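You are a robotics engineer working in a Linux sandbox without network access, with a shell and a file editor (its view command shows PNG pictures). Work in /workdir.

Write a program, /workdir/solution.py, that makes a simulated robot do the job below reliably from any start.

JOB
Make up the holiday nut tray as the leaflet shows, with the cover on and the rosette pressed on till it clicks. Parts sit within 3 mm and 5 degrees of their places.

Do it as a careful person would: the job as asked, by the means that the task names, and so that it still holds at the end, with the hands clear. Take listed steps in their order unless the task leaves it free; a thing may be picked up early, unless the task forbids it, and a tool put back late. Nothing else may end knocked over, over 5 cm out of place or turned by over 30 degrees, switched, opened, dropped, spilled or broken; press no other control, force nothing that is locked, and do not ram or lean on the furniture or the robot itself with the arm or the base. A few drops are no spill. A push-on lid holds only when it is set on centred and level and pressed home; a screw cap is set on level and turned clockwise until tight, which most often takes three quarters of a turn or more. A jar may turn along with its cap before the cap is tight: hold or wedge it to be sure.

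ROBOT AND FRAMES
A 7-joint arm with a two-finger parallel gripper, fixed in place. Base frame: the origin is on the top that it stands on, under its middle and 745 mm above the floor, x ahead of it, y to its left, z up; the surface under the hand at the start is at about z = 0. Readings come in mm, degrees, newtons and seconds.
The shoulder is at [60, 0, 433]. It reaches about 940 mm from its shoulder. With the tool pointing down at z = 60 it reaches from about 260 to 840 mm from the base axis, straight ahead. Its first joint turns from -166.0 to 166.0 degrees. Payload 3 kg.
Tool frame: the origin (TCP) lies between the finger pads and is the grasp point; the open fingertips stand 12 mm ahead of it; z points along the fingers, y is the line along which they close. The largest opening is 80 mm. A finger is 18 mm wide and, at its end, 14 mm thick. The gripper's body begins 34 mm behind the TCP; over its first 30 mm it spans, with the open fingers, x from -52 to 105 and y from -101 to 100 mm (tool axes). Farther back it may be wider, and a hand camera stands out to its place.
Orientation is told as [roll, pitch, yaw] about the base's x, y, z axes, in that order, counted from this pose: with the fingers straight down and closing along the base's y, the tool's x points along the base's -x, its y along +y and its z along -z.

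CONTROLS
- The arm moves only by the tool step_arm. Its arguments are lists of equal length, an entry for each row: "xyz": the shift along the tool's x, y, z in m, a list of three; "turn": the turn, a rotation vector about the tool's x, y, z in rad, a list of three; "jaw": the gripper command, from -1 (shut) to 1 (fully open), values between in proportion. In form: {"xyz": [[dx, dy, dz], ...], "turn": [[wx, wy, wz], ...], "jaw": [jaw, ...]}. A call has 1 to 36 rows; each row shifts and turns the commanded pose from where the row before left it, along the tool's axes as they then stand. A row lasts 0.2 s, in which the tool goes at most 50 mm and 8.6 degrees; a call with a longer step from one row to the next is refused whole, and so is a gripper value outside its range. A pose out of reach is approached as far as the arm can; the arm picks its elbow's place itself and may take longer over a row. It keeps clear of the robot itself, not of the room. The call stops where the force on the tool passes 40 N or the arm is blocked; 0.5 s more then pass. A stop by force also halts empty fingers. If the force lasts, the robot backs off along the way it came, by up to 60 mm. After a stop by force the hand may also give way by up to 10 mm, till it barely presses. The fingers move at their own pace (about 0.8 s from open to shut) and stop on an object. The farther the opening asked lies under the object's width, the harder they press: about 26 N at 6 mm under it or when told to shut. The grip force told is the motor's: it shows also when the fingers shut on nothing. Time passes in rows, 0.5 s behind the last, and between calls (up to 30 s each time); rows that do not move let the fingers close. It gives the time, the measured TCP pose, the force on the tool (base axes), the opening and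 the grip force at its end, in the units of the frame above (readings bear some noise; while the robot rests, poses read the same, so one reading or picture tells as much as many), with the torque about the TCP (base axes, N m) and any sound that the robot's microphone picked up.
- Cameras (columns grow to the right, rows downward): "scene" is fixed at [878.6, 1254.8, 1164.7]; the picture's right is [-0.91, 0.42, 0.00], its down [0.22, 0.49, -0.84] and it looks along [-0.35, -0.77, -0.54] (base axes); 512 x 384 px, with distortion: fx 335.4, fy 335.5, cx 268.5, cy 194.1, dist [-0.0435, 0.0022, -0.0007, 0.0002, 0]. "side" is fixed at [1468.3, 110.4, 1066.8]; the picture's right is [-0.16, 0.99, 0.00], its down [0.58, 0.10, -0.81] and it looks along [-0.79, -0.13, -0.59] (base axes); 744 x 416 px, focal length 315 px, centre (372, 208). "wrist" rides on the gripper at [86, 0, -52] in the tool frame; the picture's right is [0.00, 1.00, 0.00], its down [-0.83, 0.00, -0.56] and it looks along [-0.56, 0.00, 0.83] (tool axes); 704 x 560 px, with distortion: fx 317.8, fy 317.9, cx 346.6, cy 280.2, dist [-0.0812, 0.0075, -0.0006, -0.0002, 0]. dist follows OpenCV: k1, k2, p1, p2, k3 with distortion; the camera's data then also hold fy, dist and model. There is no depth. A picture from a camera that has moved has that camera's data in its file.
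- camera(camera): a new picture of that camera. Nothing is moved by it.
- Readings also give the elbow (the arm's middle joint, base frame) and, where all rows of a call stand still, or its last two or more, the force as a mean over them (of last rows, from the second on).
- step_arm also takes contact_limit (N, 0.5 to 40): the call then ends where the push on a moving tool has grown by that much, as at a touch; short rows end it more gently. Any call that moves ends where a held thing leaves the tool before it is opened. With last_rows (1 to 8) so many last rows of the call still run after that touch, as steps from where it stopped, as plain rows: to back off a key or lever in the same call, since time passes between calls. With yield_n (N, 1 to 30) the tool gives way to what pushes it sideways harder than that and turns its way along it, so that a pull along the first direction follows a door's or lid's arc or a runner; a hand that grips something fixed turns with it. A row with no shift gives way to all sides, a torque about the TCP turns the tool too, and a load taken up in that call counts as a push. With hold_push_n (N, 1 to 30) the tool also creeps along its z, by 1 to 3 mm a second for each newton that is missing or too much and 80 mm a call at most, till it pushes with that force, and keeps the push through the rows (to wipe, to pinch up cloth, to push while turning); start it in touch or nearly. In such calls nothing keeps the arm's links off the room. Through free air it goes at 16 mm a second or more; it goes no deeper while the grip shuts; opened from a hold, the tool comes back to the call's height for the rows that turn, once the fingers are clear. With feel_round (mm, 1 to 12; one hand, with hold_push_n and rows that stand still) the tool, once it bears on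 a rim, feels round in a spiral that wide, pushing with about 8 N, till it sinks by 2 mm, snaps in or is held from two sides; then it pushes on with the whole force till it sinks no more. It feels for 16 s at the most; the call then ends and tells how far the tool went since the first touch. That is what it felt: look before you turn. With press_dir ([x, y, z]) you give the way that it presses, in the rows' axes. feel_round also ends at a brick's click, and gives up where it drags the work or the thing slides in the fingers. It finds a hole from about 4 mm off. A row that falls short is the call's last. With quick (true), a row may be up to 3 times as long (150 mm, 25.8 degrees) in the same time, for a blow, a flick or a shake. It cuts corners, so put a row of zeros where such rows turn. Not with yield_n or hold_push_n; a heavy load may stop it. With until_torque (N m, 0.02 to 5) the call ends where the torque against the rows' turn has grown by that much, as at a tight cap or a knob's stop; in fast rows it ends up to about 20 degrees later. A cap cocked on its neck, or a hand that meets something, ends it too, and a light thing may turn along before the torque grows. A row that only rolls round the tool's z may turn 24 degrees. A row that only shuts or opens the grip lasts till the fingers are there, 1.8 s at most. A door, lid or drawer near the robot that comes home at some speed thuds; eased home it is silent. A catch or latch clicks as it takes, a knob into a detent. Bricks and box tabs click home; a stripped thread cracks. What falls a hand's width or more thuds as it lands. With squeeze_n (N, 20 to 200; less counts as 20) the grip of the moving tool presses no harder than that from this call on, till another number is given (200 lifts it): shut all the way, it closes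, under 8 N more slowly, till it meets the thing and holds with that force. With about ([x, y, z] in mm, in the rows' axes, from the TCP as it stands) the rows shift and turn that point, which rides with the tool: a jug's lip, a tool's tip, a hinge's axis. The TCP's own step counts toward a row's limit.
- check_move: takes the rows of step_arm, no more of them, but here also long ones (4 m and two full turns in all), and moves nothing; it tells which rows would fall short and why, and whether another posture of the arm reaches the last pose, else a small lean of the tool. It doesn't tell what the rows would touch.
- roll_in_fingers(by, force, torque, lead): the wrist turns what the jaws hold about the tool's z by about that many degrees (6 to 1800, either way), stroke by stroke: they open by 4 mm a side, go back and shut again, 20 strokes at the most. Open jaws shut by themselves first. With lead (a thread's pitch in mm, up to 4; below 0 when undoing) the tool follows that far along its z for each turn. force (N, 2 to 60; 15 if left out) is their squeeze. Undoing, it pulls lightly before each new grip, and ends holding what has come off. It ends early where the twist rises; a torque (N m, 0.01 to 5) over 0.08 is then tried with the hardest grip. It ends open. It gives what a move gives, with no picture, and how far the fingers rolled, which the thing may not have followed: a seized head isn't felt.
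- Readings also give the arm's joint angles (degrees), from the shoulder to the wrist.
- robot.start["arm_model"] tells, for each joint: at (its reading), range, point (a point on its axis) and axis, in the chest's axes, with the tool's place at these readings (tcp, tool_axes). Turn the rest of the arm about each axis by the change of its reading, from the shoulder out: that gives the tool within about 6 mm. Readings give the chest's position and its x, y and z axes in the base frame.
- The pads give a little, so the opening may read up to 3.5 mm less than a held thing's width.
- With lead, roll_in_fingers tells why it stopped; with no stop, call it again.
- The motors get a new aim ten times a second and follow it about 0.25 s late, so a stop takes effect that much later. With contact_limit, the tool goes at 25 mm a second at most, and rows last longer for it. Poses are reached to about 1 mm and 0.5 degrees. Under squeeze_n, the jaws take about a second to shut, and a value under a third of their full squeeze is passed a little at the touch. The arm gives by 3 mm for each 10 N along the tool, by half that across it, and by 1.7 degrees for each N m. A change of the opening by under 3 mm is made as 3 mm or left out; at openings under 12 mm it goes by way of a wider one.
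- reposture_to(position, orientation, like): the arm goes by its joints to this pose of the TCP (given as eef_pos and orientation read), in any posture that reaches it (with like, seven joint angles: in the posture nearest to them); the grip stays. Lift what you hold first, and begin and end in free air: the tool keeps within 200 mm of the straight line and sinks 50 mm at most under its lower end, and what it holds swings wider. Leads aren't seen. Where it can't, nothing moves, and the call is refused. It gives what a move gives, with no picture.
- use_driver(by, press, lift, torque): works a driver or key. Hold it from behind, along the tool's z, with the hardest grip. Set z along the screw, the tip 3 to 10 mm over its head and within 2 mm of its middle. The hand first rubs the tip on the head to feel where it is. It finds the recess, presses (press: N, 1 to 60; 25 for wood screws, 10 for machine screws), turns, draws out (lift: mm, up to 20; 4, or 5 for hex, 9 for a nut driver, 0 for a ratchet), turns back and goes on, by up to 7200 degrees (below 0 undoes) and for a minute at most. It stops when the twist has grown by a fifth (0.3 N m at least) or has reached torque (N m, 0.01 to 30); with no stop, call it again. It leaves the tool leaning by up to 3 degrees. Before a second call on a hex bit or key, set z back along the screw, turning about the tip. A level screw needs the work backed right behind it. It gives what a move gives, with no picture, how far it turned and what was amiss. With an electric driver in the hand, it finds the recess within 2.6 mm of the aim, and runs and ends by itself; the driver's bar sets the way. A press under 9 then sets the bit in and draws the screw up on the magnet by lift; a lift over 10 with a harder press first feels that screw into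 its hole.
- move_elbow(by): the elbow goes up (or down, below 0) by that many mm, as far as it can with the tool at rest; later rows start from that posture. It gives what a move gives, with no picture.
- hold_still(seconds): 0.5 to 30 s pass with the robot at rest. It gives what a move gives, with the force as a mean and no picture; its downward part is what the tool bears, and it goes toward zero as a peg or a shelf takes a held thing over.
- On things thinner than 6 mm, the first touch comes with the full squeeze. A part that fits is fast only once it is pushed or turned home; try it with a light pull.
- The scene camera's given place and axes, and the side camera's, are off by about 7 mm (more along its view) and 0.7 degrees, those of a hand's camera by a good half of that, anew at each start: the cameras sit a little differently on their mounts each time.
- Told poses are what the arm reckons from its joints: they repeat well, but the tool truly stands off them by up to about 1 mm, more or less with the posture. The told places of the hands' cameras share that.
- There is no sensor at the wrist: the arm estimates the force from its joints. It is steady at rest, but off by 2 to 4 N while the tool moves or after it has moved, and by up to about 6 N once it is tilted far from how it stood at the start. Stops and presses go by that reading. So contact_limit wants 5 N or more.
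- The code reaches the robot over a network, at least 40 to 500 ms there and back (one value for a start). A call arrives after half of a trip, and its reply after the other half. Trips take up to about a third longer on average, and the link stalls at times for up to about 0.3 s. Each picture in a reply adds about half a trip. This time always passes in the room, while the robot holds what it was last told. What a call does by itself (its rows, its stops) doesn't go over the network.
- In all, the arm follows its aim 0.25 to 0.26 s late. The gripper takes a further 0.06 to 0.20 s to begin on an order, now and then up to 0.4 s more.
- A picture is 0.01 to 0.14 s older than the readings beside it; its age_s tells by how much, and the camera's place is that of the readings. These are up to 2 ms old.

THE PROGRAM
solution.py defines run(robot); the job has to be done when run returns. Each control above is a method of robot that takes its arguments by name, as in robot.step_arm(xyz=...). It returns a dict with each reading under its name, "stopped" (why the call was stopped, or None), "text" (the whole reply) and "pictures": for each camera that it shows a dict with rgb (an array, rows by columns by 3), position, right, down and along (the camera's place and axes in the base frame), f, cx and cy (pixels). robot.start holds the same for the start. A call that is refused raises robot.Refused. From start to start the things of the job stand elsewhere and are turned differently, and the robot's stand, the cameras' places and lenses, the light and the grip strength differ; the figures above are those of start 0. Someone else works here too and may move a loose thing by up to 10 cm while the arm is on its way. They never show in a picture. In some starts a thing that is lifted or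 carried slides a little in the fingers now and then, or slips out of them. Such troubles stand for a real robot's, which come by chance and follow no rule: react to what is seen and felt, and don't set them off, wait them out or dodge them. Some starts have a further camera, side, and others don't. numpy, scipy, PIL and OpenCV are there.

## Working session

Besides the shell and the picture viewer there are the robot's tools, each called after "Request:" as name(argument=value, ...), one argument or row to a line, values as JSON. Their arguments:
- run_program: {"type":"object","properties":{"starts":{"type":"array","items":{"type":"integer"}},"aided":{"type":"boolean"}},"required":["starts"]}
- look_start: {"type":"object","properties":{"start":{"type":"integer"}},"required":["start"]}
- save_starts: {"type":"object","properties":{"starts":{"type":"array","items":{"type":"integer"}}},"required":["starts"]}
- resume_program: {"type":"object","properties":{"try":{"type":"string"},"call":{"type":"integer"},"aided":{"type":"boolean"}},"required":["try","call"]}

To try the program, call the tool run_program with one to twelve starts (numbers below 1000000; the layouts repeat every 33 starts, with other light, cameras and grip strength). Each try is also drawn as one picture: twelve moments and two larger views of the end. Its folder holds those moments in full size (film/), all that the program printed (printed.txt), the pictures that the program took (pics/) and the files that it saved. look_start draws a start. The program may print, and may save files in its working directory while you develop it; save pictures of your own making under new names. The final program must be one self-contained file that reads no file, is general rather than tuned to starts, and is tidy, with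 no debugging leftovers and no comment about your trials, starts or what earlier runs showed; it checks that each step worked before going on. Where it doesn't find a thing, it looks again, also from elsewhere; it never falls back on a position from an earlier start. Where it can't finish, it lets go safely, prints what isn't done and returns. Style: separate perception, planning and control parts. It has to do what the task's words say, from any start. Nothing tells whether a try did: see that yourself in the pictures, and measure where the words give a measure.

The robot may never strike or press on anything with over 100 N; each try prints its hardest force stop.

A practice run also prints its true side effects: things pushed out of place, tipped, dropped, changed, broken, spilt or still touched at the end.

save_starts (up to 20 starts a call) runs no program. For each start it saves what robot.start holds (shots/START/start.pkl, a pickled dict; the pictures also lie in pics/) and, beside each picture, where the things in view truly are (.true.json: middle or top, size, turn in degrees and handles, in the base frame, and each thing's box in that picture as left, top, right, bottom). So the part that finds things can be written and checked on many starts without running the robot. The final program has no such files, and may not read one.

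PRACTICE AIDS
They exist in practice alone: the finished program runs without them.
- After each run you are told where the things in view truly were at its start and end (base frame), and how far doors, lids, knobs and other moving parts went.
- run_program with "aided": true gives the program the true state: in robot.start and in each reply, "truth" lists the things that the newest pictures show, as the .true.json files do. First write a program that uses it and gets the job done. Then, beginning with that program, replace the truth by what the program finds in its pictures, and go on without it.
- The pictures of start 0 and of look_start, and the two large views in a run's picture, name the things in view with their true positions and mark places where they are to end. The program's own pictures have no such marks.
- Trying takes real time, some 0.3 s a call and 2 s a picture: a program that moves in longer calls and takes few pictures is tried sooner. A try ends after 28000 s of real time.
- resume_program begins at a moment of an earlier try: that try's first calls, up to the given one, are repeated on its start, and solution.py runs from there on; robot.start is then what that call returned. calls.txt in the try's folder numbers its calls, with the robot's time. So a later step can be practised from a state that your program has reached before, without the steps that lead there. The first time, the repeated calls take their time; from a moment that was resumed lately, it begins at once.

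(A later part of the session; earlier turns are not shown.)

```bash
cd /workdir && ls && wc -l src/*.py && cat src/00_head.py
```

```text
dev
ev
lay.py
mk
pics
runs
shots
solution.py
src
start0
  271 src/00_head.py
  315 src/10_vision.py
  289 src/20_detect.py
  160 src/25_eyes.py
  325 src/30_planning.py
   72 src/40_control.py
  347 src/50_job.py
 1779 total
"""Makes up the holiday nut tray as its leaflet shows.

The file has five parts: the parts' shapes, perception (wrist camera), planning,
control, and the job's steps. Lengths are in mm and angles in degrees. A pose is
a 4x4 matrix; a part's own frame has its origin in the middle of its foot and z up.
"""
import collections
import functools
import itertools

import cv2
import numpy as np
from scipy import ndimage
from scipy.spatial.transform import Rotation

# =============================================================================
# The parts and the robot
# =============================================================================

# The leaflet's three rows of cups, which run along the long dividers.
CUP_ROWS = (("red", "blue", "green"), ("white", "purple", "white"), ("green", "blue", "red"))

TRAY_SLAB = (111.0, 100.5)          # half sizes of the marble slab
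TRAY_OUTSIDE = (104.7, 94.1)        # and of the wooden frame on it
TRAY_INSIDE = (95.8, 85.3)
TRAY_FLOOR, TRAY_TOP = 14.0, 36.0
CELL = (64.0, 57.0)

DIVIDER_LENGTH = {"long": 198.2, "short": 177.5}
DIVIDER_HEIGHT, DIVIDER_THICKNESS = 22.0, 3.0
BOARD_TOP = 8.0

CUP_RADIUS, CUP_HEIGHT, CUP_MOUTH = 23.7, 38.0, 20.3
CUP_PROFILE = ((19.4, 0), (21.8, 11), (23.2, 22), (CUP_RADIUS, CUP_HEIGHT))    # radius, height
COVER_HALF, COVER_HEIGHT = (108.3, 97.8), 44.3
KNOB_RADIUS, KNOB_TOP, PEG_RADIUS, PEG_TOP = 8.7, 60.0, 3.5, 67.0
ROSETTE_RADIUS, ROSETTE_HEIGHT = 21.0, 22.0
ROSETTE_PROFILE = ((9, 0), (20.8, 10.5), (19.4, 13.5), (10.8, 20), (4, ROSETTE_HEIGHT))
LEAFLET_SIZE, LEAFLET_LEAN = (420.0, 305.0), 30.0

SHOULDER = np.array([60.0, 0.0, 433.0])
BASE_PLATE = ((-215.0, 148.0), (-132.0, 132.0), (69.0, 101.0))
FULL_OPENING = 80.0
FINGERTIP = 12.0                    # how far the fingertips stand ahead of the TCP
UP = np.array([0.0, 0.0, 1.0])
HAND_DOWN = np.diag([-1.0, 1.0, -1.0, 1.0])


def name(thing):
    return f"{thing.variety} {thing.kind}".strip()


class Part:
    """A thing of the job: its kind, its variety (colour or length) and its pose."""

    def __init__(self, kind, variety, pose):
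        self.kind, self.variety, self.pose = kind, variety, pose
        self.placed = False

    def __str__(self):
        return name(self)

    @property
    def height(self):
        return {"tray": TRAY_TOP, "divider": DIVIDER_HEIGHT, "cup": CUP_HEIGHT,
                "cover": PEG_TOP, "rosette": ROSETTE_HEIGHT}[self.kind]

    @property
    def middle(self):
        return moved(self.pose, [0, 0, self.height / 2])

    @property
    def is_round(self):
        return self.kind in ("cup", "rosette")


class Scene:
    """What is known of the table: the parts found so far and the leaflet's pose and width."""

    def __init__(self):
        self.parts, self.tray, self.leaflet = [], None, None

    def all(self, kind, variety):
        return [part for part in self.parts if (part.kind, part.variety) == (kind, variety)]

    def move(self, part, pose):
        """Gives a part a new pose. What has been placed goes along with the tray."""
        if part is self.tray:
            for other in self.parts:
                if other.placed:
                    other.pose = pose @ inverse(part.pose) @ other.pose
        part.pose = pose


def shift(x=0.0, y=0.0, z=0.0):
    pose = np.eye(4)
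    pose[:3, 3] = x, y, z
    return pose


def turn(x=0.0, y=0.0, z=0.0):
    """The turn given by a rotation vector in degrees."""
    pose = np.eye(4)
    pose[:3, :3] = cv2.Rodrigues(np.radians([x, y, z]).astype(float))[0]
    return pose


def inverse(pose):
    back = np.eye(4)
    back[:3, :3] = pose[:3, :3].T
    back[:3, 3] = -pose[:3, :3].T @ pose[:3, 3]
    return back


def moved(pose, points):
    return np.asarray(points, float) @ pose[:3, :3].T + pose[:3, 3]


def turn_vector(pose):
    return Rotation.from_matrix(pose[:3, :3]).as_rotvec(degrees=True)


def heading(vector):
    return np.degrees(np.arctan2(vector[1], vector[0]))


def tilt(pose):
    return np.degrees(np.arccos(np.clip(pose[2, 2], -1, 1)))


def wrapped(angle, low=-180.0):
    return (angle - low) % 360.0 + low


def length(vector):
    return np.linalg.norm(vector, axis=-1)


def unit(vector):
    return vector / np.maximum(length(vector), 1e-9)[..., None]


def levelled(pose, z=0.0):
    return shift(*pose[:2, 3], z) @ turn(z=heading(pose[:3, 0]))


def tool_pose(position, yaw, pitch=0.0, roll=0.0):
    """A positive pitch swings the fingers toward the camera's side and raises the camera."""
    return shift(*position) @ turn(z=yaw) @ turn(y=pitch) @ turn(x=roll) @ HAND_DOWN


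def tool_angles(pose):
    """Yaw, pitch and roll of a tool pose."""
    return Rotation.from_matrix((pose @ HAND_DOWN)[:3, :3]).as_euler("ZYX", degrees=True)


def blend(start, goal, share):
    """The pose that lies this share of the straight way from start to goal."""
    pose = start @ turn(*(share * turn_vector(inverse(start) @ goal)))
    pose[:3, 3] = start[:3, 3] + share * (goal[:3, 3] - start[:3, 3])
    return pose


Step = collections.namedtuple("Step", "kind variety seat")


def leaflet_steps():
    """The parts in the leaflet's order, each with its pose in the tray's frame."""
    steps = [Step("divider", "long", shift(0, side * CELL[1] / 2, TRAY_FLOOR)) for side in (1, -1)]
    steps += [Step("divider", "short", shift(side * CELL[0] / 2, 0, TRAY_FLOOR) @ turn(z=90))
              for side in (-1, 1)]
    steps += [Step("cup", colour, shift((column - 1) * CELL[0], (1 - row) * CELL[1], TRAY_FLOOR))
              for row, colours in enumerate(CUP_ROWS) for column, colour in enumerate(colours)]
    return steps + [Step("cover", "", shift(z=TRAY_FLOOR)),
                    Step("rosette", "", shift(z=TRAY_FLOOR + KNOB_TOP))]


def ring(radius, z, count):
    angle = np.arange(count) * 2 * np.pi / count
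    return np.c_[radius * np.cos(angle), radius * np.sin(angle), np.full(count, float(z))]


def segment(start, end, spacing):
    start, end = np.asarray(start, float), np.asarray(end, float)
    return np.linspace(start, end, max(2, int(length(end - start) / spacing) + 1))


def corners(half, z):
    return [(half[0], half[1], z), (-half[0], half[1], z), (-half[0], -half[1], z),
            (half[0], -half[1], z)]


def rectangle(half, z, spacing):
    loop = corners(half, z)
    return np.vstack([segment(loop[i - 1], loop[i], spacing) for i in range(4)])


def box_corners(boxes):
    return np.array([corner for box in boxes for corner in itertools.product(*box)])


def box_distance(boxes, points):
    """Each point's signed distance from the nearest of the boxes."""
    middles, halves = boxes.mean(axis=2), (boxes[..., 1] - boxes[..., 0]) / 2
    outside = [np.abs(points[:, i] - middles[:, [i]]) - halves[:, [i]] for i in range(3)]
    inside = np.minimum(functools.reduce(np.maximum, outside), 0)
    return (np.sqrt(sum(np.maximum(side, 0) ** 2 for side in outside)) + inside).min(axis=0)


@functools.lru_cache(16)
def hand_boxes(opening):
    """The gripper as boxes (x, y, z ranges in the tool frame), the fingers first."""
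    gap = opening / 2
    boxes = []
    for near, far, x, z in ((0, 14, 9, (-8, FINGERTIP)), (3, 21, 10, (-20, -8)),
                            (8, 27, 11, (-34, -20))):
        boxes += [((-x, x), (gap + near, gap + far), z), ((-x, x), (-gap - far, -gap - near), z)]
    boxes += [((-22, 22), (-101, 101), (-50, -34)), ((-32, 32), (-101, 101), (-105, -50)),
              ((-52, -22), (-18, 18), (-90, -43)), ((68, 117), (-23, 23), (-90, -38)),
              ((30, 90), (-10, 10), (-120, -65)), ((-52, 52), (-52, 52), (-290, -105))]
    return np.array(boxes, float)


def part_blocks(part):
    """What of a part is not transparent, as convex sets of points in its own frame."""
    if part.kind == "tray":
        loops = np.array([corners(half, z) for half in (TRAY_OUTSIDE, TRAY_INSIDE)
                          for z in (TRAY_FLOOR, TRAY_TOP)])
        return [np.vstack([loops[:, i - 1], loops[:, i]]) for i in range(4)]
    if part.kind == "divider":
        return [box_corners(part_boxes(part))]
    profile = {"cup": CUP_PROFILE, "rosette": ROSETTE_PROFILE,
               "cover": ((KNOB_RADIUS, COVER_HEIGHT), (KNOB_RADIUS, PEG_TOP))}[part.kind]
    return [np.vstack([ring(radius, z, 20) for radius, z in profile])]


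def part_boxes(part):
    """A part that can be carried, as boxes in its own frame."""
    if part.kind == "divider":
        half = DIVIDER_LENGTH[part.variety] / 2
        return np.array([((-half, half), (-1.5, 1.5), (0, DIVIDER_HEIGHT))])
    if part.kind == "cover":
        x, y = COVER_HALF
        return np.array([((-x, x), (-y, y), (0, COVER_HEIGHT))])
    radius = CUP_RADIUS if part.kind == "cup" else ROSETTE_RADIUS
    wide, narrow = 0.92 * radius, 0.5 * radius
    return np.array([((-wide, wide), (-narrow, narrow), (0, part.height)),
                     ((-narrow, narrow), (-wide, wide), (0, part.height))])


def part_points(part):
    """Points on the surfaces of a part that the hand could touch, in the base frame."""
    if part.kind == "cup":
        points = [ring(CUP_RADIUS, 38, 24), ring(CUP_RADIUS, 24, 24), ring(21, 11, 20),
                  ring(19, 0, 20), ring(11, 38, 6), ring(9, 0, 5)]
    elif part.kind == "rosette":
        points = [ring(ROSETTE_RADIUS, 10, 20), ring(14, 18, 12), ring(4, 22, 4), ring(8, 0, 6)]
    elif part.kind == "divider":
        half = DIVIDER_LENGTH[part.variety] / 2
        points = [segment((-half, 0, z), (half, 0, z), 6) for z in (0, 11, DIVIDER_HEIGHT)]
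    elif part.kind == "tray":
        points = [rectangle(TRAY_OUTSIDE, TRAY_TOP, 6), rectangle(TRAY_INSIDE, TRAY_TOP, 6),
                  rectangle(TRAY_OUTSIDE, 24, 8), rectangle(TRAY_SLAB, TRAY_FLOOR, 8)]
        points += [rectangle(np.multiply(TRAY_INSIDE, share), TRAY_FLOOR, 12)
                   for share in np.linspace(0.1, 0.9, 7)]
    else:
        points = [rectangle(COVER_HALF, z, 8) for z in (0, 22, COVER_HEIGHT)]
        points += [rectangle(np.multiply(COVER_HALF, share), COVER_HEIGHT, 11)
                   for share in np.linspace(0.12, 0.89, 8)]
        points += [ring(KNOB_RADIUS, KNOB_TOP, 10), ring(PEG_RADIUS, PEG_TOP, 3)]
    return moved(part.pose, np.vstack(points))
```

```bash
cd /workdir && cat src/10_vision.py src/20_detect.py
```

```text
# =============================================================================
# Perception: pictures, colours and fitting a shape's edges to them
# =============================================================================

MARGIN = 48                         # pixels added round a picture when its lens is straightened


def ramp(values, low, high):
    return np.clip((values - low) / (high - low), 0, 1).astype(np.float32)


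def told_pose(picture):
    """The camera's pose as the robot reckons it."""
    axes = np.transpose([picture["right"], picture["down"], picture["along"]])
    pose = shift(*picture["position"])
    pose[:3, :3] = Rotation.from_matrix(axes).as_matrix()
    return pose


def colour_cast(rgb):
    """The camera's tint, from the bright and nearly grey pixels of a picture."""
    pixels = np.log(cv2.resize(rgb, None, fx=0.2, fy=0.2, interpolation=cv2.INTER_AREA) + 6.0)
    pixels = pixels.reshape(-1, 3)
    tint = pixels - pixels[:, [1]]
    usable = (pixels[:, 1] > np.log(70)) & (pixels.max(axis=1) < np.log(245))
    cast = np.array([0.02, 0.0, -0.04])
    for width in (0.14, 0.10, 0.07, 0.05):
        grey = usable & (length(tint - cast) < width)
        if grey.any():
            cast = np.median(tint[grey], axis=0)
    return cast


class Camera:
    """The wrist camera's lens, tint and seat on the hand."""

    def __init__(self, picture, tool):
        self.seat = inverse(tool) @ told_pose(picture)
        self.correction = np.eye(4)             # its true pose in the frame of its told pose
        self.calibrated = False
        self.cast = colour_cast(picture["rgb"])
        height, width = picture["rgb"].shape[:2]
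        self.focal = float(picture["f"])
        self.centre = np.array([picture["cx"], picture["cy"]]) + MARGIN
        lens = np.array([[picture["f"], 0, picture["cx"]],
                         [0, picture.get("fy", picture["f"]), picture["cy"]], [0, 0, 1]])
        straight = np.array([[self.focal, 0, self.centre[0]],
                             [0, self.focal, self.centre[1]], [0, 0, 1]])
        self.size = (width + 2 * MARGIN, height + 2 * MARGIN)
        self.source = cv2.initUndistortRectifyMap(lens, np.array(picture.get("dist", [0.0] * 5)),
                                                  None, straight, self.size, cv2.CV_32FC1)
        x, y = self.source
        self.covered = (x > 1) & (x < width - 2) & (y > 1) & (y < height - 2)

    @property
    def mount(self):
        """Its true pose in the tool frame."""
        return self.seat @ self.correction


class View:
    """One picture of the wrist camera, freed of the lens's distortion."""

    def __init__(self, camera, picture, opening):
        self.camera, self.told, self.opening = camera, told_pose(picture), opening
        self.rgb = cv2.remap(np.ascontiguousarray(picture["rgb"]), *camera.source,
                             cv2.INTER_CUBIC, borderMode=cv2.BORDER_REPLICATE)
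        self.smooth = cv2.GaussianBlur(self.rgb.astype(np.float32), (0, 0), 0.7)
        self.maps = {}

    @property
    def pose(self):
        return self.told @ self.camera.correction

    @property
    def tool(self):
        return self.told @ inverse(self.camera.seat)

    def project(self, points):
        """The pixels of points in the base frame, and their depths."""
        local = moved(inverse(self.pose), points)
        depth = local[..., 2]
        pixels = local[..., :2] / np.maximum(depth, 5)[..., None]
        return pixels * self.camera.focal + self.camera.centre, depth

    def paint(self, mask, points, value, grow):
        """Fills the outline of these points, grown by some pixels, in a mask."""
        pixels, depth = self.project(points)
        if depth.max() > 5:
            hull = cv2.convexHull(np.round(pixels).astype(np.int32))
            cv2.fillConvexPoly(mask, hull, value)
            cv2.polylines(mask, [hull], True, value, 2 * grow + 1)

    def clear(self, covers=()):
        """The pixels that neither the hand nor these sets of points hide."""
        mask = self.camera.covered.astype(np.uint8)
        boxes = hand_boxes(self.opening)[:8]
        for box in boxes:
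            self.paint(mask, moved(self.tool, box_corners([box])), 0,
                       3 if self.camera.calibrated else 26)
        for points in covers:
            self.paint(mask, points, 0, 2)
        return mask

    def colour(self, name):
        """How much each pixel looks like the named colour, from 0 to 1."""
        if not self.maps:
            logs = np.log(np.maximum(self.smooth, 0) + 6) - self.camera.cast.astype(np.float32)
            self.maps = {"r": logs[..., 0] - logs[..., 1], "b": logs[..., 2] - logs[..., 1],
                         "light": logs.mean(axis=2)}
        if name not in self.maps:
            self.maps[name] = COLOURS[name](self.maps["r"], self.maps["b"], self.maps["light"])
        return self.maps[name]


def darker(light, size):
    """By how much each pixel is darker than the light surfaces near it."""
    small = cv2.resize(light, None, fx=0.25, fy=0.25, interpolation=cv2.INTER_AREA)
    window = np.ones((size // 4, size // 4), np.uint8)
    small = cv2.blur(cv2.morphologyEx(small, cv2.MORPH_CLOSE, window), window.shape)
    return cv2.resize(small, light.shape[::-1]) - light


# Each takes log(red / green), log(blue / green) and the log of the brightness.
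COLOURS = {
    "red": lambda r, b, light: ramp(r - np.abs(b) * np.where(b < 0, 1.1, 0.8), 0.16, 0.48),
    "blue": lambda r, b, light: ramp(b - r, 0.14, 0.42) * ramp(b, 0.06, 0.2) * ramp(r, 0.14, 0.02),
    "green": lambda r, b, light: ramp(-r, 0.04, 0.24) * ramp(b, 0.1, -0.04) * ramp(b - r, -0.2, 0),
    "purple": lambda r, b, light: ramp(b, 0.1, 0.34) * ramp(r, 0.04, 0.18) * ramp(b - r, -0.25, -0.05),
    "gold": lambda r, b, light: ramp(-b, 0.3, 0.56) * ramp(r + b, 0.0, -0.2),
    "brown": lambda r, b, light: (ramp(r - b, 0.06, 0.26) * ramp(r + 0.8 * b, -0.06, 0.04)
                                  * ramp(r, 0.62, 0.45) * ramp(darker(light, 100), 0.1, 0.45)),
    "white": lambda r, b, light: ramp(darker(light, 120), 0.75, 0.25) * ramp(np.hypot(r, b), 0.24, 0.13),
    "glass": lambda r, b, light: cv2.GaussianBlur(6 * (b - r), (0, 0), 1.0),
}


def sample(image, pixels):
    pixels = pixels.astype(np.float32)
    return cv2.remap(image, pixels[..., 0], pixels[..., 1], cv2.INTER_LINEAR)


class Edges:
    """Points along a shape's edges. One shows where just one of its two faces is in sight."""

    def __init__(self, groups):
        self.point, self.along, self.outward, self.face, self.other_face = (
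            np.concatenate(column) for column in zip(*groups))


def edge(start, end, face, other_face, spacing, outward=None):
    count = max(1, round(length(end - start) / spacing))
    points = start + ((np.arange(count) + 0.5) / count)[:, None] * (end - start)
    outward = face + other_face if outward is None else outward
    return (points, *(np.tile(vector, (count, 1))
                      for vector in (unit(end - start), outward, face, other_face)))


def swept(loops, spacing, hollow=False):
    """The edges of a solid given by anticlockwise loops of corners, from its foot up.

    The loops of a hollow solid go on over its top and down its inside.
    """
    loops = np.array(loops, float)
    above, ahead = np.roll(loops, -1, axis=0), np.roll(loops, -1, axis=1)
    faces = unit(np.cross(ahead - loops, above - loops))
    below = np.roll(faces, 1, axis=0)
    if not hollow:
        faces[-1], below[0] = UP, -UP
    groups = []
    for level, corner in np.ndindex(loops.shape[:2]):
        here = level, corner
        groups.append(edge(loops[here], ahead[here], faces[here], below[here], spacing))
        if not hollow and level < len(loops) - 1:
            groups.append(edge(loops[here], above[here], faces[here],
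                               faces[level, corner - 1], spacing))
    return groups


def lathed(profile, spacing, count=40):
    return swept([ring(radius, z, count) for radius, z in profile], spacing)


def mouth(radius, middle, count=40):
    """The edge of a round opening in a top face."""
    loop = ring(radius, 0, count)
    return [edge(loop[i - 1] + middle, loop[i] + middle, UP, 0 * UP, 100, -loop[i]) for i in range(count)]


def line_loop(loop, spacing):
    """A line that shows from all sides."""
    loop = np.array(loop, float)
    groups = []
    for start, end in zip(np.roll(loop, 1, axis=0), loop):
        outward = np.cross(unit(end - start), UP)
        groups.append(edge(start, end, UP, -UP, spacing, outward + UP / 7))
    return groups


class Matches:
    """Where a picture shows the edges of a posed shape, across each edge in pixels."""

    def __init__(self, view, clear, edges, pose, colour, reach):
        sight = moved(inverse(pose), view.pose[:3, 3]) - edges.point
        shows = ((sight * edges.face).sum(axis=1) > 0) != ((sight * edges.other_face).sum(axis=1) > 0)
        points = moved(pose, edges.point[shows])
        pixels, depth = view.project(points)
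        along = view.project(points + edges.along[shows] @ pose[:3, :3].T)[0] - pixels
        outward = view.project(points + unit(edges.outward[shows]) @ pose[:3, :3].T)[0] - pixels
        normal = unit(along[:, ::-1] * [1, -1])
        normal *= np.sign((normal * outward).sum(axis=1))[:, None]
        seen = (depth > 20) & (length(along) * depth > 0.25 * view.camera.focal)
        if seen.any():
            probes = pixels[:, None] + np.array([-3, 3])[:, None] * normal[:, None]
            seen &= sample(clear, probes).min(axis=1) > 0
        self.share = seen.sum() / max(1, shows.sum())
        self.points, self.pixels, self.normal = points[seen], pixels[seen], normal[seen]
        self.offset = self.strength = np.zeros(seen.sum())
        self.gradient = np.zeros((seen.sum(), 3))
        if seen.any():
            self.gradient = np.stack([((view.project(self.points + 0.1 * axis)[0] - self.pixels)
                                       * self.normal).sum(axis=1) / 0.1 for axis in np.eye(3)], 1)
            scale = view.camera.focal / depth[seen].mean()
            self.search(view, clear, colour, max(2.5, reach * scale), scale)

    def search(self, view, clear, colour, reach, scale):
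        """Finds where the colour ends, then the steepest change of the picture next to that.

        With no colour any change counts; "rim" stands for a thin gold line behind glass.
        """
        steps = np.arange(-np.ceil(reach) - 4, np.ceil(reach) + 4.1, 0.5)
        lines = self.pixels[:, None] + steps[:, None] * self.normal[:, None]
        rgb = sample(view.smooth, lines)
        sharp = length(ndimage.gaussian_filter1d(rgb, 1.5, axis=1, order=1))
        if colour is None:
            mark = 18 * sharp / (length(rgb) + 30)
        elif colour == "rim":
            width = max(2.5, 1.8 * scale)
            tint = sample(view.colour("glass"), lines)
            sharp = ndimage.gaussian_filter1d(tint, width, axis=1, order=2, truncate=6) * width ** 2
            mark = 2.5 * (sharp - width * np.abs(ndimage.gaussian_filter1d(tint, width, axis=1, order=1)))
        else:
            mark = -7 * ndimage.gaussian_filter1d(sample(view.colour(colour), lines), 2, axis=1, order=1)
        mark[:, :8] = mark[:, -8:] = 0
        mark *= ndimage.minimum_filter1d(sample(clear, lines), 7, axis=1)
        best = (np.tanh(1.5 * mark) * np.exp(-0.5 * (steps / reach) ** 2)).argmax(axis=1)
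        rows = np.arange(len(best))
        self.strength = ramp(mark[rows, best], 0.08, 0.3)
        best = np.clip(best, 4, len(steps) - 5)
        best += sharp[rows[:, None], best[:, None] + np.arange(-3, 4)].argmax(axis=1) - 3
        before, peak, after = (sharp[rows, best + i] for i in (-1, 0, 1))
        bend = np.minimum(before - 2 * peak + after, -1e-6)
        self.offset = steps[best] + 0.5 * np.clip(0.5 * (before - after) / bend, -1, 1)

    def slopes(self, frame):
        """How the edges move in the picture for each mm and degree that they move in a frame."""
        gradient = self.gradient @ frame[:3, :3]
        return np.hstack([gradient, np.radians(np.cross(moved(inverse(frame), self.points), gradient))])

    def hits(self):
        """For each edge point, how clearly the picture has an edge right there."""
        slack = 1.2 + 0.35 * length(self.gradient)
        return self.strength * (np.abs(self.offset) < slack)


def motion(step):
    return shift(*step[:3]) @ turn(*step[3:])


def motion_of(pose):
    return np.r_[pose[:3, 3], turn_vector(pose)]


def robust_step(slopes, offsets, strength, prior, spread):
    """The step that explains most of the offsets, and how closely it is known."""
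    step = np.zeros(len(spread))
    scale = max(0.7, np.sqrt(np.average(offsets ** 2, weights=strength + 1e-6)))
    for shrink in (1.5, 1, 0.7, 0.5, 0.35, 0.35):
        misses = (offsets - slopes @ step) / max(0.7, scale * shrink)
        weights = 0.5 * strength / (1 + misses ** 2) ** 2
        normal = slopes.T @ (slopes * weights[:, None]) + np.diag(1 / spread ** 2)
        step = np.linalg.solve(normal, slopes.T @ (weights * offsets) + prior / spread ** 2)
    return step, np.sqrt(np.diag(np.linalg.inv(normal)))


class Fit:
    """A shape's pose fitted to pictures, with how much of it they show and bear out.

    The shape is a list of (edges, colour inside them). The spread tells by how many mm
    and degrees, along and about its own axes, the pose may be off the given one.
    """

    def __init__(self, shape, pose, sights, spread, reaches=(6, 3, 1.5, 0.5), pivot=0.0):
        anchor = pose @ shift(z=pivot)
        self.pose, self.doubt = pose, np.array(spread, float)
        for reach in reaches:
            frame = self.pose @ shift(z=pivot)
            found = self.match(shape, sights, reach)
            if not any(len(m.points) for m in found):
                break
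            step, self.doubt = robust_step(
                np.vstack([m.slopes(frame) for m in found]), np.concatenate([m.offset for m in found]),
                np.concatenate([m.strength for m in found]), motion_of(inverse(frame) @ anchor),
                np.array(spread, float))
            self.pose = frame @ motion(step) @ shift(z=-pivot)
        self.found = self.match(shape, sights, 0.5)
        hits = [np.concatenate([m.hits() for m in self.found[i::len(shape)]] + [[]])
                for i in range(len(shape))]
        self.scores = [h.sum() / (len(h) + 2) for h in hits]
        self.quality = np.mean([score for score, h in zip(self.scores, hits) if len(h) > 3] or 0)
        self.shown = sum(m.share for m in self.found) / len(shape)

    def match(self, shape, sights, reach):
        return [Matches(view, clear, edges, self.pose, colour, reach)
                for view, clear in sights for edges, colour in shape]
# =============================================================================
# Perception: how the parts look, and finding them
# =============================================================================

FRAME_TOP = 34.0                    # the top of the tray's wooden frame
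FRAME = Edges(swept([corners(TRAY_OUTSIDE, TRAY_FLOOR), corners(TRAY_OUTSIDE, FRAME_TOP),
                     corners(TRAY_INSIDE, FRAME_TOP), corners(TRAY_INSIDE, TRAY_FLOOR)], 3, True))
KNOB = Edges(lathed([(KNOB_RADIUS, COVER_HEIGHT), (KNOB_RADIUS, KNOB_TOP)], 1.5, 24))
PIVOT = {"tray": 25.0, "divider": 11.0, "cup": 30.0, "cover": 50.0, "rosette": 12.0}
GOOD_FIT = {"tray": 0.55, "divider": 0.5, "cup": 0.55, "cover": 0.55, "rosette": 0.55}


@functools.cache
def looks(kind, variety, seated=False):
    """A part's edges, each set with the colour that lies inside it.

    Down in the tray the foot of a divider or cup is lost in shadow, and is left out.
    """
    if kind == "tray":
        return [(FRAME, "brown")]
    if kind == "divider":
        half = (DIVIDER_LENGTH[variety] / 2, DIVIDER_THICKNESS / 2)
        box = [corners(half, 0), corners(half, DIVIDER_HEIGHT)]
        lengthwise = [e for e in swept(box, 3) if abs(e[1][0, 0]) > 0.5]
        if seated:
            return [(Edges(e for e in lengthwise if e[0][0, 2] > 1), "gold")]
        return [(Edges(lengthwise), "gold"),
                *((Edges(e for e in swept(box, 0.8) if side * e[0][:, 0].mean() > 1), "gold")
                  for side in (1, -1))]
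    if kind == "cup":
        wall = [e for e in lathed(CUP_PROFILE, 4) if not seated or e[0][:, 2].min() > 22.5]
        return [(Edges(wall), None if variety == "white" else variety),
                (Edges(mouth(CUP_MOUTH, CUP_HEIGHT * UP)), variety)]
    if kind == "cover":
        return [(KNOB, "gold"), (Edges(line_loop(corners(COVER_HALF, 2.6), 3)), "rim"),
                (Edges(swept([corners(COVER_HALF, 0), corners(COVER_HALF, COVER_HEIGHT)], 3)), "glass")]
    return [(Edges(lathed(ROSETTE_PROFILE, 3)), "red")]


def full_tray_looks(tray, cups):
    """The frame and the cups' mouths, which show through the cover's glass without their colours."""
    middles = [moved(inverse(tray.pose) @ cup.pose, CUP_HEIGHT * UP) for cup in cups]
    outline = swept([corners(TRAY_OUTSIDE, TRAY_FLOOR), corners(TRAY_OUTSIDE, FRAME_TOP)], 3)
    mouths = [e for middle in middles for e in mouth(CUP_MOUTH, middle, 24)]
    return [(Edges(outline), None), (Edges(mouths), None)]


def fit_part(part, pose, sights, slack, lean=None, sink=None, shape=None):
    """Fits a part that may be off this pose by slack (mm), lean (degrees) and sink (mm)."""
    lean = {"tray": 0.05, "divider": 3, "cover": 1}.get(part.kind, 12) if lean is None else lean
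    sink = (0.7 if part.kind == "tray" else 6) if sink is None else sink
    spread = [slack, slack, sink, lean, lean, 0.01 if part.is_round else slack / 1.5]
    reaches = [reach for reach in (14, 10, 7, 5, 3.5) if reach <= slack] + [2.5, 1.5, 0.5]
    return Fit(shape or looks(part.kind, part.variety), pose, sights, spread, reaches, PIVOT[part.kind])


def showing(sights, point, border=0):
    """Those of the sights that have this point in their picture."""
    chosen = []
    for view, clear in sights:
        pixel, depth = view.project(point)
        if depth > 20 and np.all((pixel > -border) & (pixel < np.add(view.camera.size, border))):
            chosen.append((view, clear))
    return chosen


class Mosaic:
    """Pictures laid over each other on a level plane, as if seen from above."""

    def __init__(self, sights, area, z, cell):
        self.origin, self.cell, self.z = np.array(area[0], float), cell, z
        x, y = np.meshgrid(*(np.arange(low, high, cell, dtype=np.float32) for low, high in zip(*area)))
        points = np.dstack([x, y, np.full_like(x, z)])
        self.layers = []
        for view, clear in sights:
            pixels, depth = view.project(points)
            steepness = (view.pose[2, 3] - z) / length(points - view.pose[:3, 3])
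            weight = sample(clear, pixels) * (depth > 20) * ramp(steepness, 0.3, 0.9)
            self.layers.append((view, pixels.astype(np.float32), weight))
        self.weight = sum(weight for _, _, weight in self.layers)

    def colour(self, name):
        total = sum(weight * sample(view.colour(name), pixels) for view, pixels, weight in self.layers)
        return (total / (self.weight + 0.02)).astype(np.float32)

    def peaks(self, name, pattern, size, yaws, least, count):
        """The level poses at which a pattern of the named colour shows best.

        The pattern gives, for points (x, y), zones with the weight that the colour has in each.
        """
        image = self.colour(name)
        steps = np.arange(-(size // self.cell), size // self.cell + 1) * self.cell
        grid = np.dstack([*np.meshgrid(steps, steps), np.zeros((len(steps),) * 2)])
        best, best_yaw = np.full(image.shape, -9, np.float32), np.zeros(image.shape)
        for yaw in yaws:
            local = moved(turn(z=-yaw), grid)
            kernel = sum(weight * zone / zone.sum() for zone, weight in pattern(local[..., 0], local[..., 1]))
            score = cv2.filter2D(image, -1, kernel.astype(np.float32), borderType=cv2.BORDER_CONSTANT)
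            best_yaw[score > best] = yaw
            best = np.maximum(best, score)
        tops = np.argwhere((best == ndimage.maximum_filter(best, int(25 / self.cell))) & (best > least))
        tops = sorted(map(tuple, tops), key=lambda top: -best[top])[:count]
        return [shift(*(self.origin + self.cell * np.array(top[::-1]))) @ turn(z=best_yaw[top])
                for top in tops]


def between(values, low, high):
    return (values >= low) & (values < high)


def frame_pattern(x, y):
    out = np.maximum(abs(x) - TRAY_OUTSIDE[0], abs(y) - TRAY_OUTSIDE[1])
    sides = [between(out, -11, 2) & side for side in (x > 85, x < -85, y > 75, y < -75)]
    return [(side, 0.25) for side in sides] + [(between(out, -45, -22), -0.8), (between(out, 12, 28), -0.5)]


def strip_pattern(x, y):
    along = abs(x) < DIVIDER_LENGTH["short"] / 2 + 4
    return [(along & (abs(y) < 3), 1), (along & between(abs(y), 17, 22), -0.5)]


def cup_pattern(x, y):
    radius = np.hypot(x, y)
    return [(between(radius, 19.5, 24.5), 1), (radius < 16, -1)]


def spot_pattern(size):
    return lambda x, y: [(np.hypot(x, y) < 0.85 * size, 1), (between(np.hypot(x, y), size + 7, size + 16), -1)]


def cover_fits(cover, spot, sights):
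    """The cover round a knob seen at this spot, turned as its glass shows."""
    knob = Fit([(KNOB, "gold")], spot, sights, [8, 8, 6, 0.1, 0.1, 0.01], (8, 5, 3, 1.5, 0.5), KNOB_TOP)
    if knob.quality < 0.5:
        return []
    outline = looks("cover", "")[1:]

    def support(yaw):
        found = [Matches(view, clear, edges, knob.pose @ turn(z=yaw), colour, 2.5)
                 for view, clear in sights for edges, colour in outline]
        return sum((m.strength * (np.abs(m.offset) < 2.5 * length(m.gradient))).sum() for m in found)

    yaw = max(range(0, 180, 3), key=support)
    return [fit_part(cover, knob.pose @ turn(z=yaw + quarter), sights, 4) for quarter in (0, 90)]


def divider_fit(spot, sights):
    """The divider along a gold strip seen at this spot, long or short as its ends show."""
    line = Fit(looks("divider", "short")[:1], spot, sights, [0.01, 10, 1, 1, 1, 6],
               (10, 7, 5, 3.5, 2.5, 1.5), PIVOT["divider"]).pose
    steps = np.arange(-160.0, 161.0)
    points = moved(line, np.c_[steps, 0 * steps, 0 * steps + 17])
    gold, seen = np.zeros((2, len(steps)))
    for view, clear in sights:
        pixels, depth = view.project(points[None])
        weight = (sample(clear, pixels) * (depth > 20) / depth ** 2)[0]
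        gold += weight * sample(view.colour("gold"), pixels)[0]
        seen += weight
    gold /= np.maximum(seen, 1e-12)

    def contrast(choice):
        beyond = np.abs(steps - choice[1]) - DIVIDER_LENGTH[choice[0]] / 2
        return (gold[between(beyond, -20, 0)].mean() - gold[between(beyond, 0, 12)].mean())

    variety, offset = max(itertools.product(DIVIDER_LENGTH, range(-45, 46)), key=contrast)
    return variety, fit_part(Part("divider", variety, line), line @ shift(offset), sights, 3, 0.5, 0.5)


def candidates(kind, varieties, sights, area, floor=BOARD_TOP):
    """Fits of parts of this kind that stand on a floor of about this height, the surest first."""
    if kind == "divider":
        mosaic = Mosaic(sights, area, floor + 12, 3)
        tries = [("", spot) for spot in mosaic.peaks("gold", strip_pattern, 96, range(0, 180, 3), 0.2, 8)]
    elif kind == "cup":
        mosaic, floor = Mosaic(sights, area, floor + 35, 2), floor - 3
        tries = [(variety, spot) for variety in varieties
                 for spot in mosaic.peaks(variety, cup_pattern, 26, [0], 0.2, 12)]
    elif kind == "rosette":
        mosaic, floor = Mosaic(sights, area, floor + 9, 2), floor - 3
        tries = [("", spot) for spot in mosaic.peaks("red", spot_pattern(ROSETTE_RADIUS), 38, [0], 0.25, 5)]
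    else:
        mosaic = Mosaic(sights, area, floor + 54, 2)
        tries = [("", spot) for spot in mosaic.peaks("gold", spot_pattern(KNOB_RADIUS), 26, [0], 0.3, 4)]
    found = []
    for variety, spot in tries:
        pose = spot @ shift(z=floor)
        part = Part(kind, variety, pose)
        near = showing(sights, part.middle, 60 if kind == "divider" else 0)
        if kind == "cover":
            found += [("", fit) for fit in cover_fits(part, pose, near)]
        elif kind == "divider":
            found.append(divider_fit(pose, near))
        else:
            found.append((variety, fit_part(part, pose, near, 7)))
    return sorted((pair for pair in found if pair[0] in varieties), key=lambda pair: -pair[1].quality)


def find_tray(sights, area):
    """The tray's pose, or None. Each picture is fitted alone: the camera's seat may be off."""
    tray, best, best_support = Part("tray", "", np.eye(4)), None, 0.45
    for spot in Mosaic(sights, area, 26, 4).peaks("brown", frame_pattern, 180, range(0, 180, 4), 0.15, 3):
        for pose in (spot, spot @ turn(z=90)):
            fits = [fit_part(tray, pose, [sight], 14, sink=0.3 if sight[0].camera.calibrated else 8)
                    for sight in showing(sights, pose[:3, 3], 80)]
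            supports = [fit.shown * fit.quality ** 2 for fit in fits]
            if sum(supports) > best_support:
                best, best_support = fits[np.argmax(supports)].pose, sum(supports)
    return None if best is None else levelled(best)


def facing_leaflet(pose, leaflet):
    """The tray's pose or its half turn, so that its far row is the one toward the leaflet."""
    away = pose[:3, 3] - SHOULDER if leaflet is None else leaflet[0][:3, 1]
    return pose if pose[:2, 1] @ away[:2] > 0 else pose @ turn(z=180)


def calibrate(camera, close, wide, tray):
    """Finds the camera's true seat from pictures of the tray taken from several sides.

    Fails, and changes nothing, where the close pictures do not agree on the tray's place.
    """
    views, before = close + wide, camera.correction
    masks = [view.clear() for view in views]
    spread = np.r_[[6] * 3, [0.8] * 3, 20, 20, 0.01, 0.01, 0.01, 5,
                   np.tile([0.4, 0.4, 0.4, 0.06, 0.06, 0.06], len(views))]
    for reach in (12, 8, 5, 3, 2, 1, 0.5):
        found = [Matches(view, mask, FRAME, tray.pose, "brown", reach)
                 for view, mask in zip(views, masks)]
        rows = []
        for i, (view, matches) in enumerate(zip(views, found)):
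            row = np.zeros((len(matches.points), len(spread)))
            row[:, :6] = row[:, 12 + 6 * i:18 + 6 * i] = -matches.slopes(view.pose)
            row[:, 6:12] = matches.slopes(tray.pose)
            rows.append(row)
        prior = np.zeros(len(spread))
        prior[:6] = motion_of(inverse(camera.correction))
        step, _ = robust_step(np.vstack(rows), np.concatenate([m.offset for m in found]),
                              np.concatenate([m.strength for m in found]), prior, spread)
        camera.correction = camera.correction @ motion(step[:6])
        tray.pose = tray.pose @ motion(step[6:12])
    camera.calibrated = sum(m.hits().sum() > 0.5 * max(50, len(m.points)) for m in found[:len(close)]) >= 3
    if not camera.calibrated:
        camera.correction = before
    return camera.calibrated


def raised_points(sights):
    """Points well above the table that two pictures agree on."""
    sift, marks, points = cv2.SIFT_create(1500), [], [np.zeros((0, 3))]
    for view, clear in sights:
        keys, codes = sift.detectAndCompute(cv2.cvtColor(view.rgb, cv2.COLOR_RGB2GRAY), clear)
        if len(keys) > 10:
            slopes = (np.array([key.pt for key in keys]) - view.camera.centre) / view.camera.focal
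            rays = unit(np.c_[slopes, np.ones(len(keys))]) @ view.pose[:3, :3].T
            marks.append((view.pose[:3, 3], rays, codes))
    for (eye, rays, codes), (other_eye, other_rays, other_codes) in itertools.combinations(marks, 2):
        pairs = [(best.queryIdx, best.trainIdx) for best, second
                 in cv2.BFMatcher().knnMatch(codes, other_codes, 2) if best.distance < 0.8 * second.distance]
        if pairs:
            a, b = rays[np.array(pairs)[:, 0]], other_rays[np.array(pairs)[:, 1]]
            cross, base = np.cross(a, b), other_eye - eye
            square = (cross ** 2).sum(axis=1) + 1e-9
            reach = (np.cross(base, b) * cross).sum(axis=1) / square
            good = (np.abs(unit(cross) @ base) < 3) & (square > 0.01) & between(reach, 80, 1000)
            points.append((eye + reach[:, None] * a)[good])
    points = np.vstack(points)
    return points[between(points[:, 2], 45, 300)]


def find_leaflet(sights):
    """The leaning sheet's pose (x along its foot, y up its face) and width, or None."""
    points = raised_points(sights)
    if len(points) < 12:
        return None
    best, pose = np.zeros((0, 3)), None
    for yaw in np.arange(0, 360, 0.5):
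        lean = turn(z=yaw) @ turn(x=90 - LEAFLET_LEAN)
        local = moved(inverse(lean), points)
        level = local[(np.abs(local[:, 2] - local[:, [2]]) < 4).sum(axis=1).argmax(), 2]
        on_sheet = local[np.abs(local[:, 2] - level) < 4]
        if len(on_sheet) > len(best):
            best, pose = on_sheet, lean
    if len(best) < 12:
        return None
    low, high = np.sort(best[:, 0])[[1, -2]]
    level = np.median(best[:, 2])
    foot = -level * np.tan(np.radians(LEAFLET_LEAN))
    width = max(LEAFLET_SIZE[0], 2 * LEAFLET_SIZE[0] - (high - low))
    return pose @ shift((low + high) / 2, foot, level), width
```

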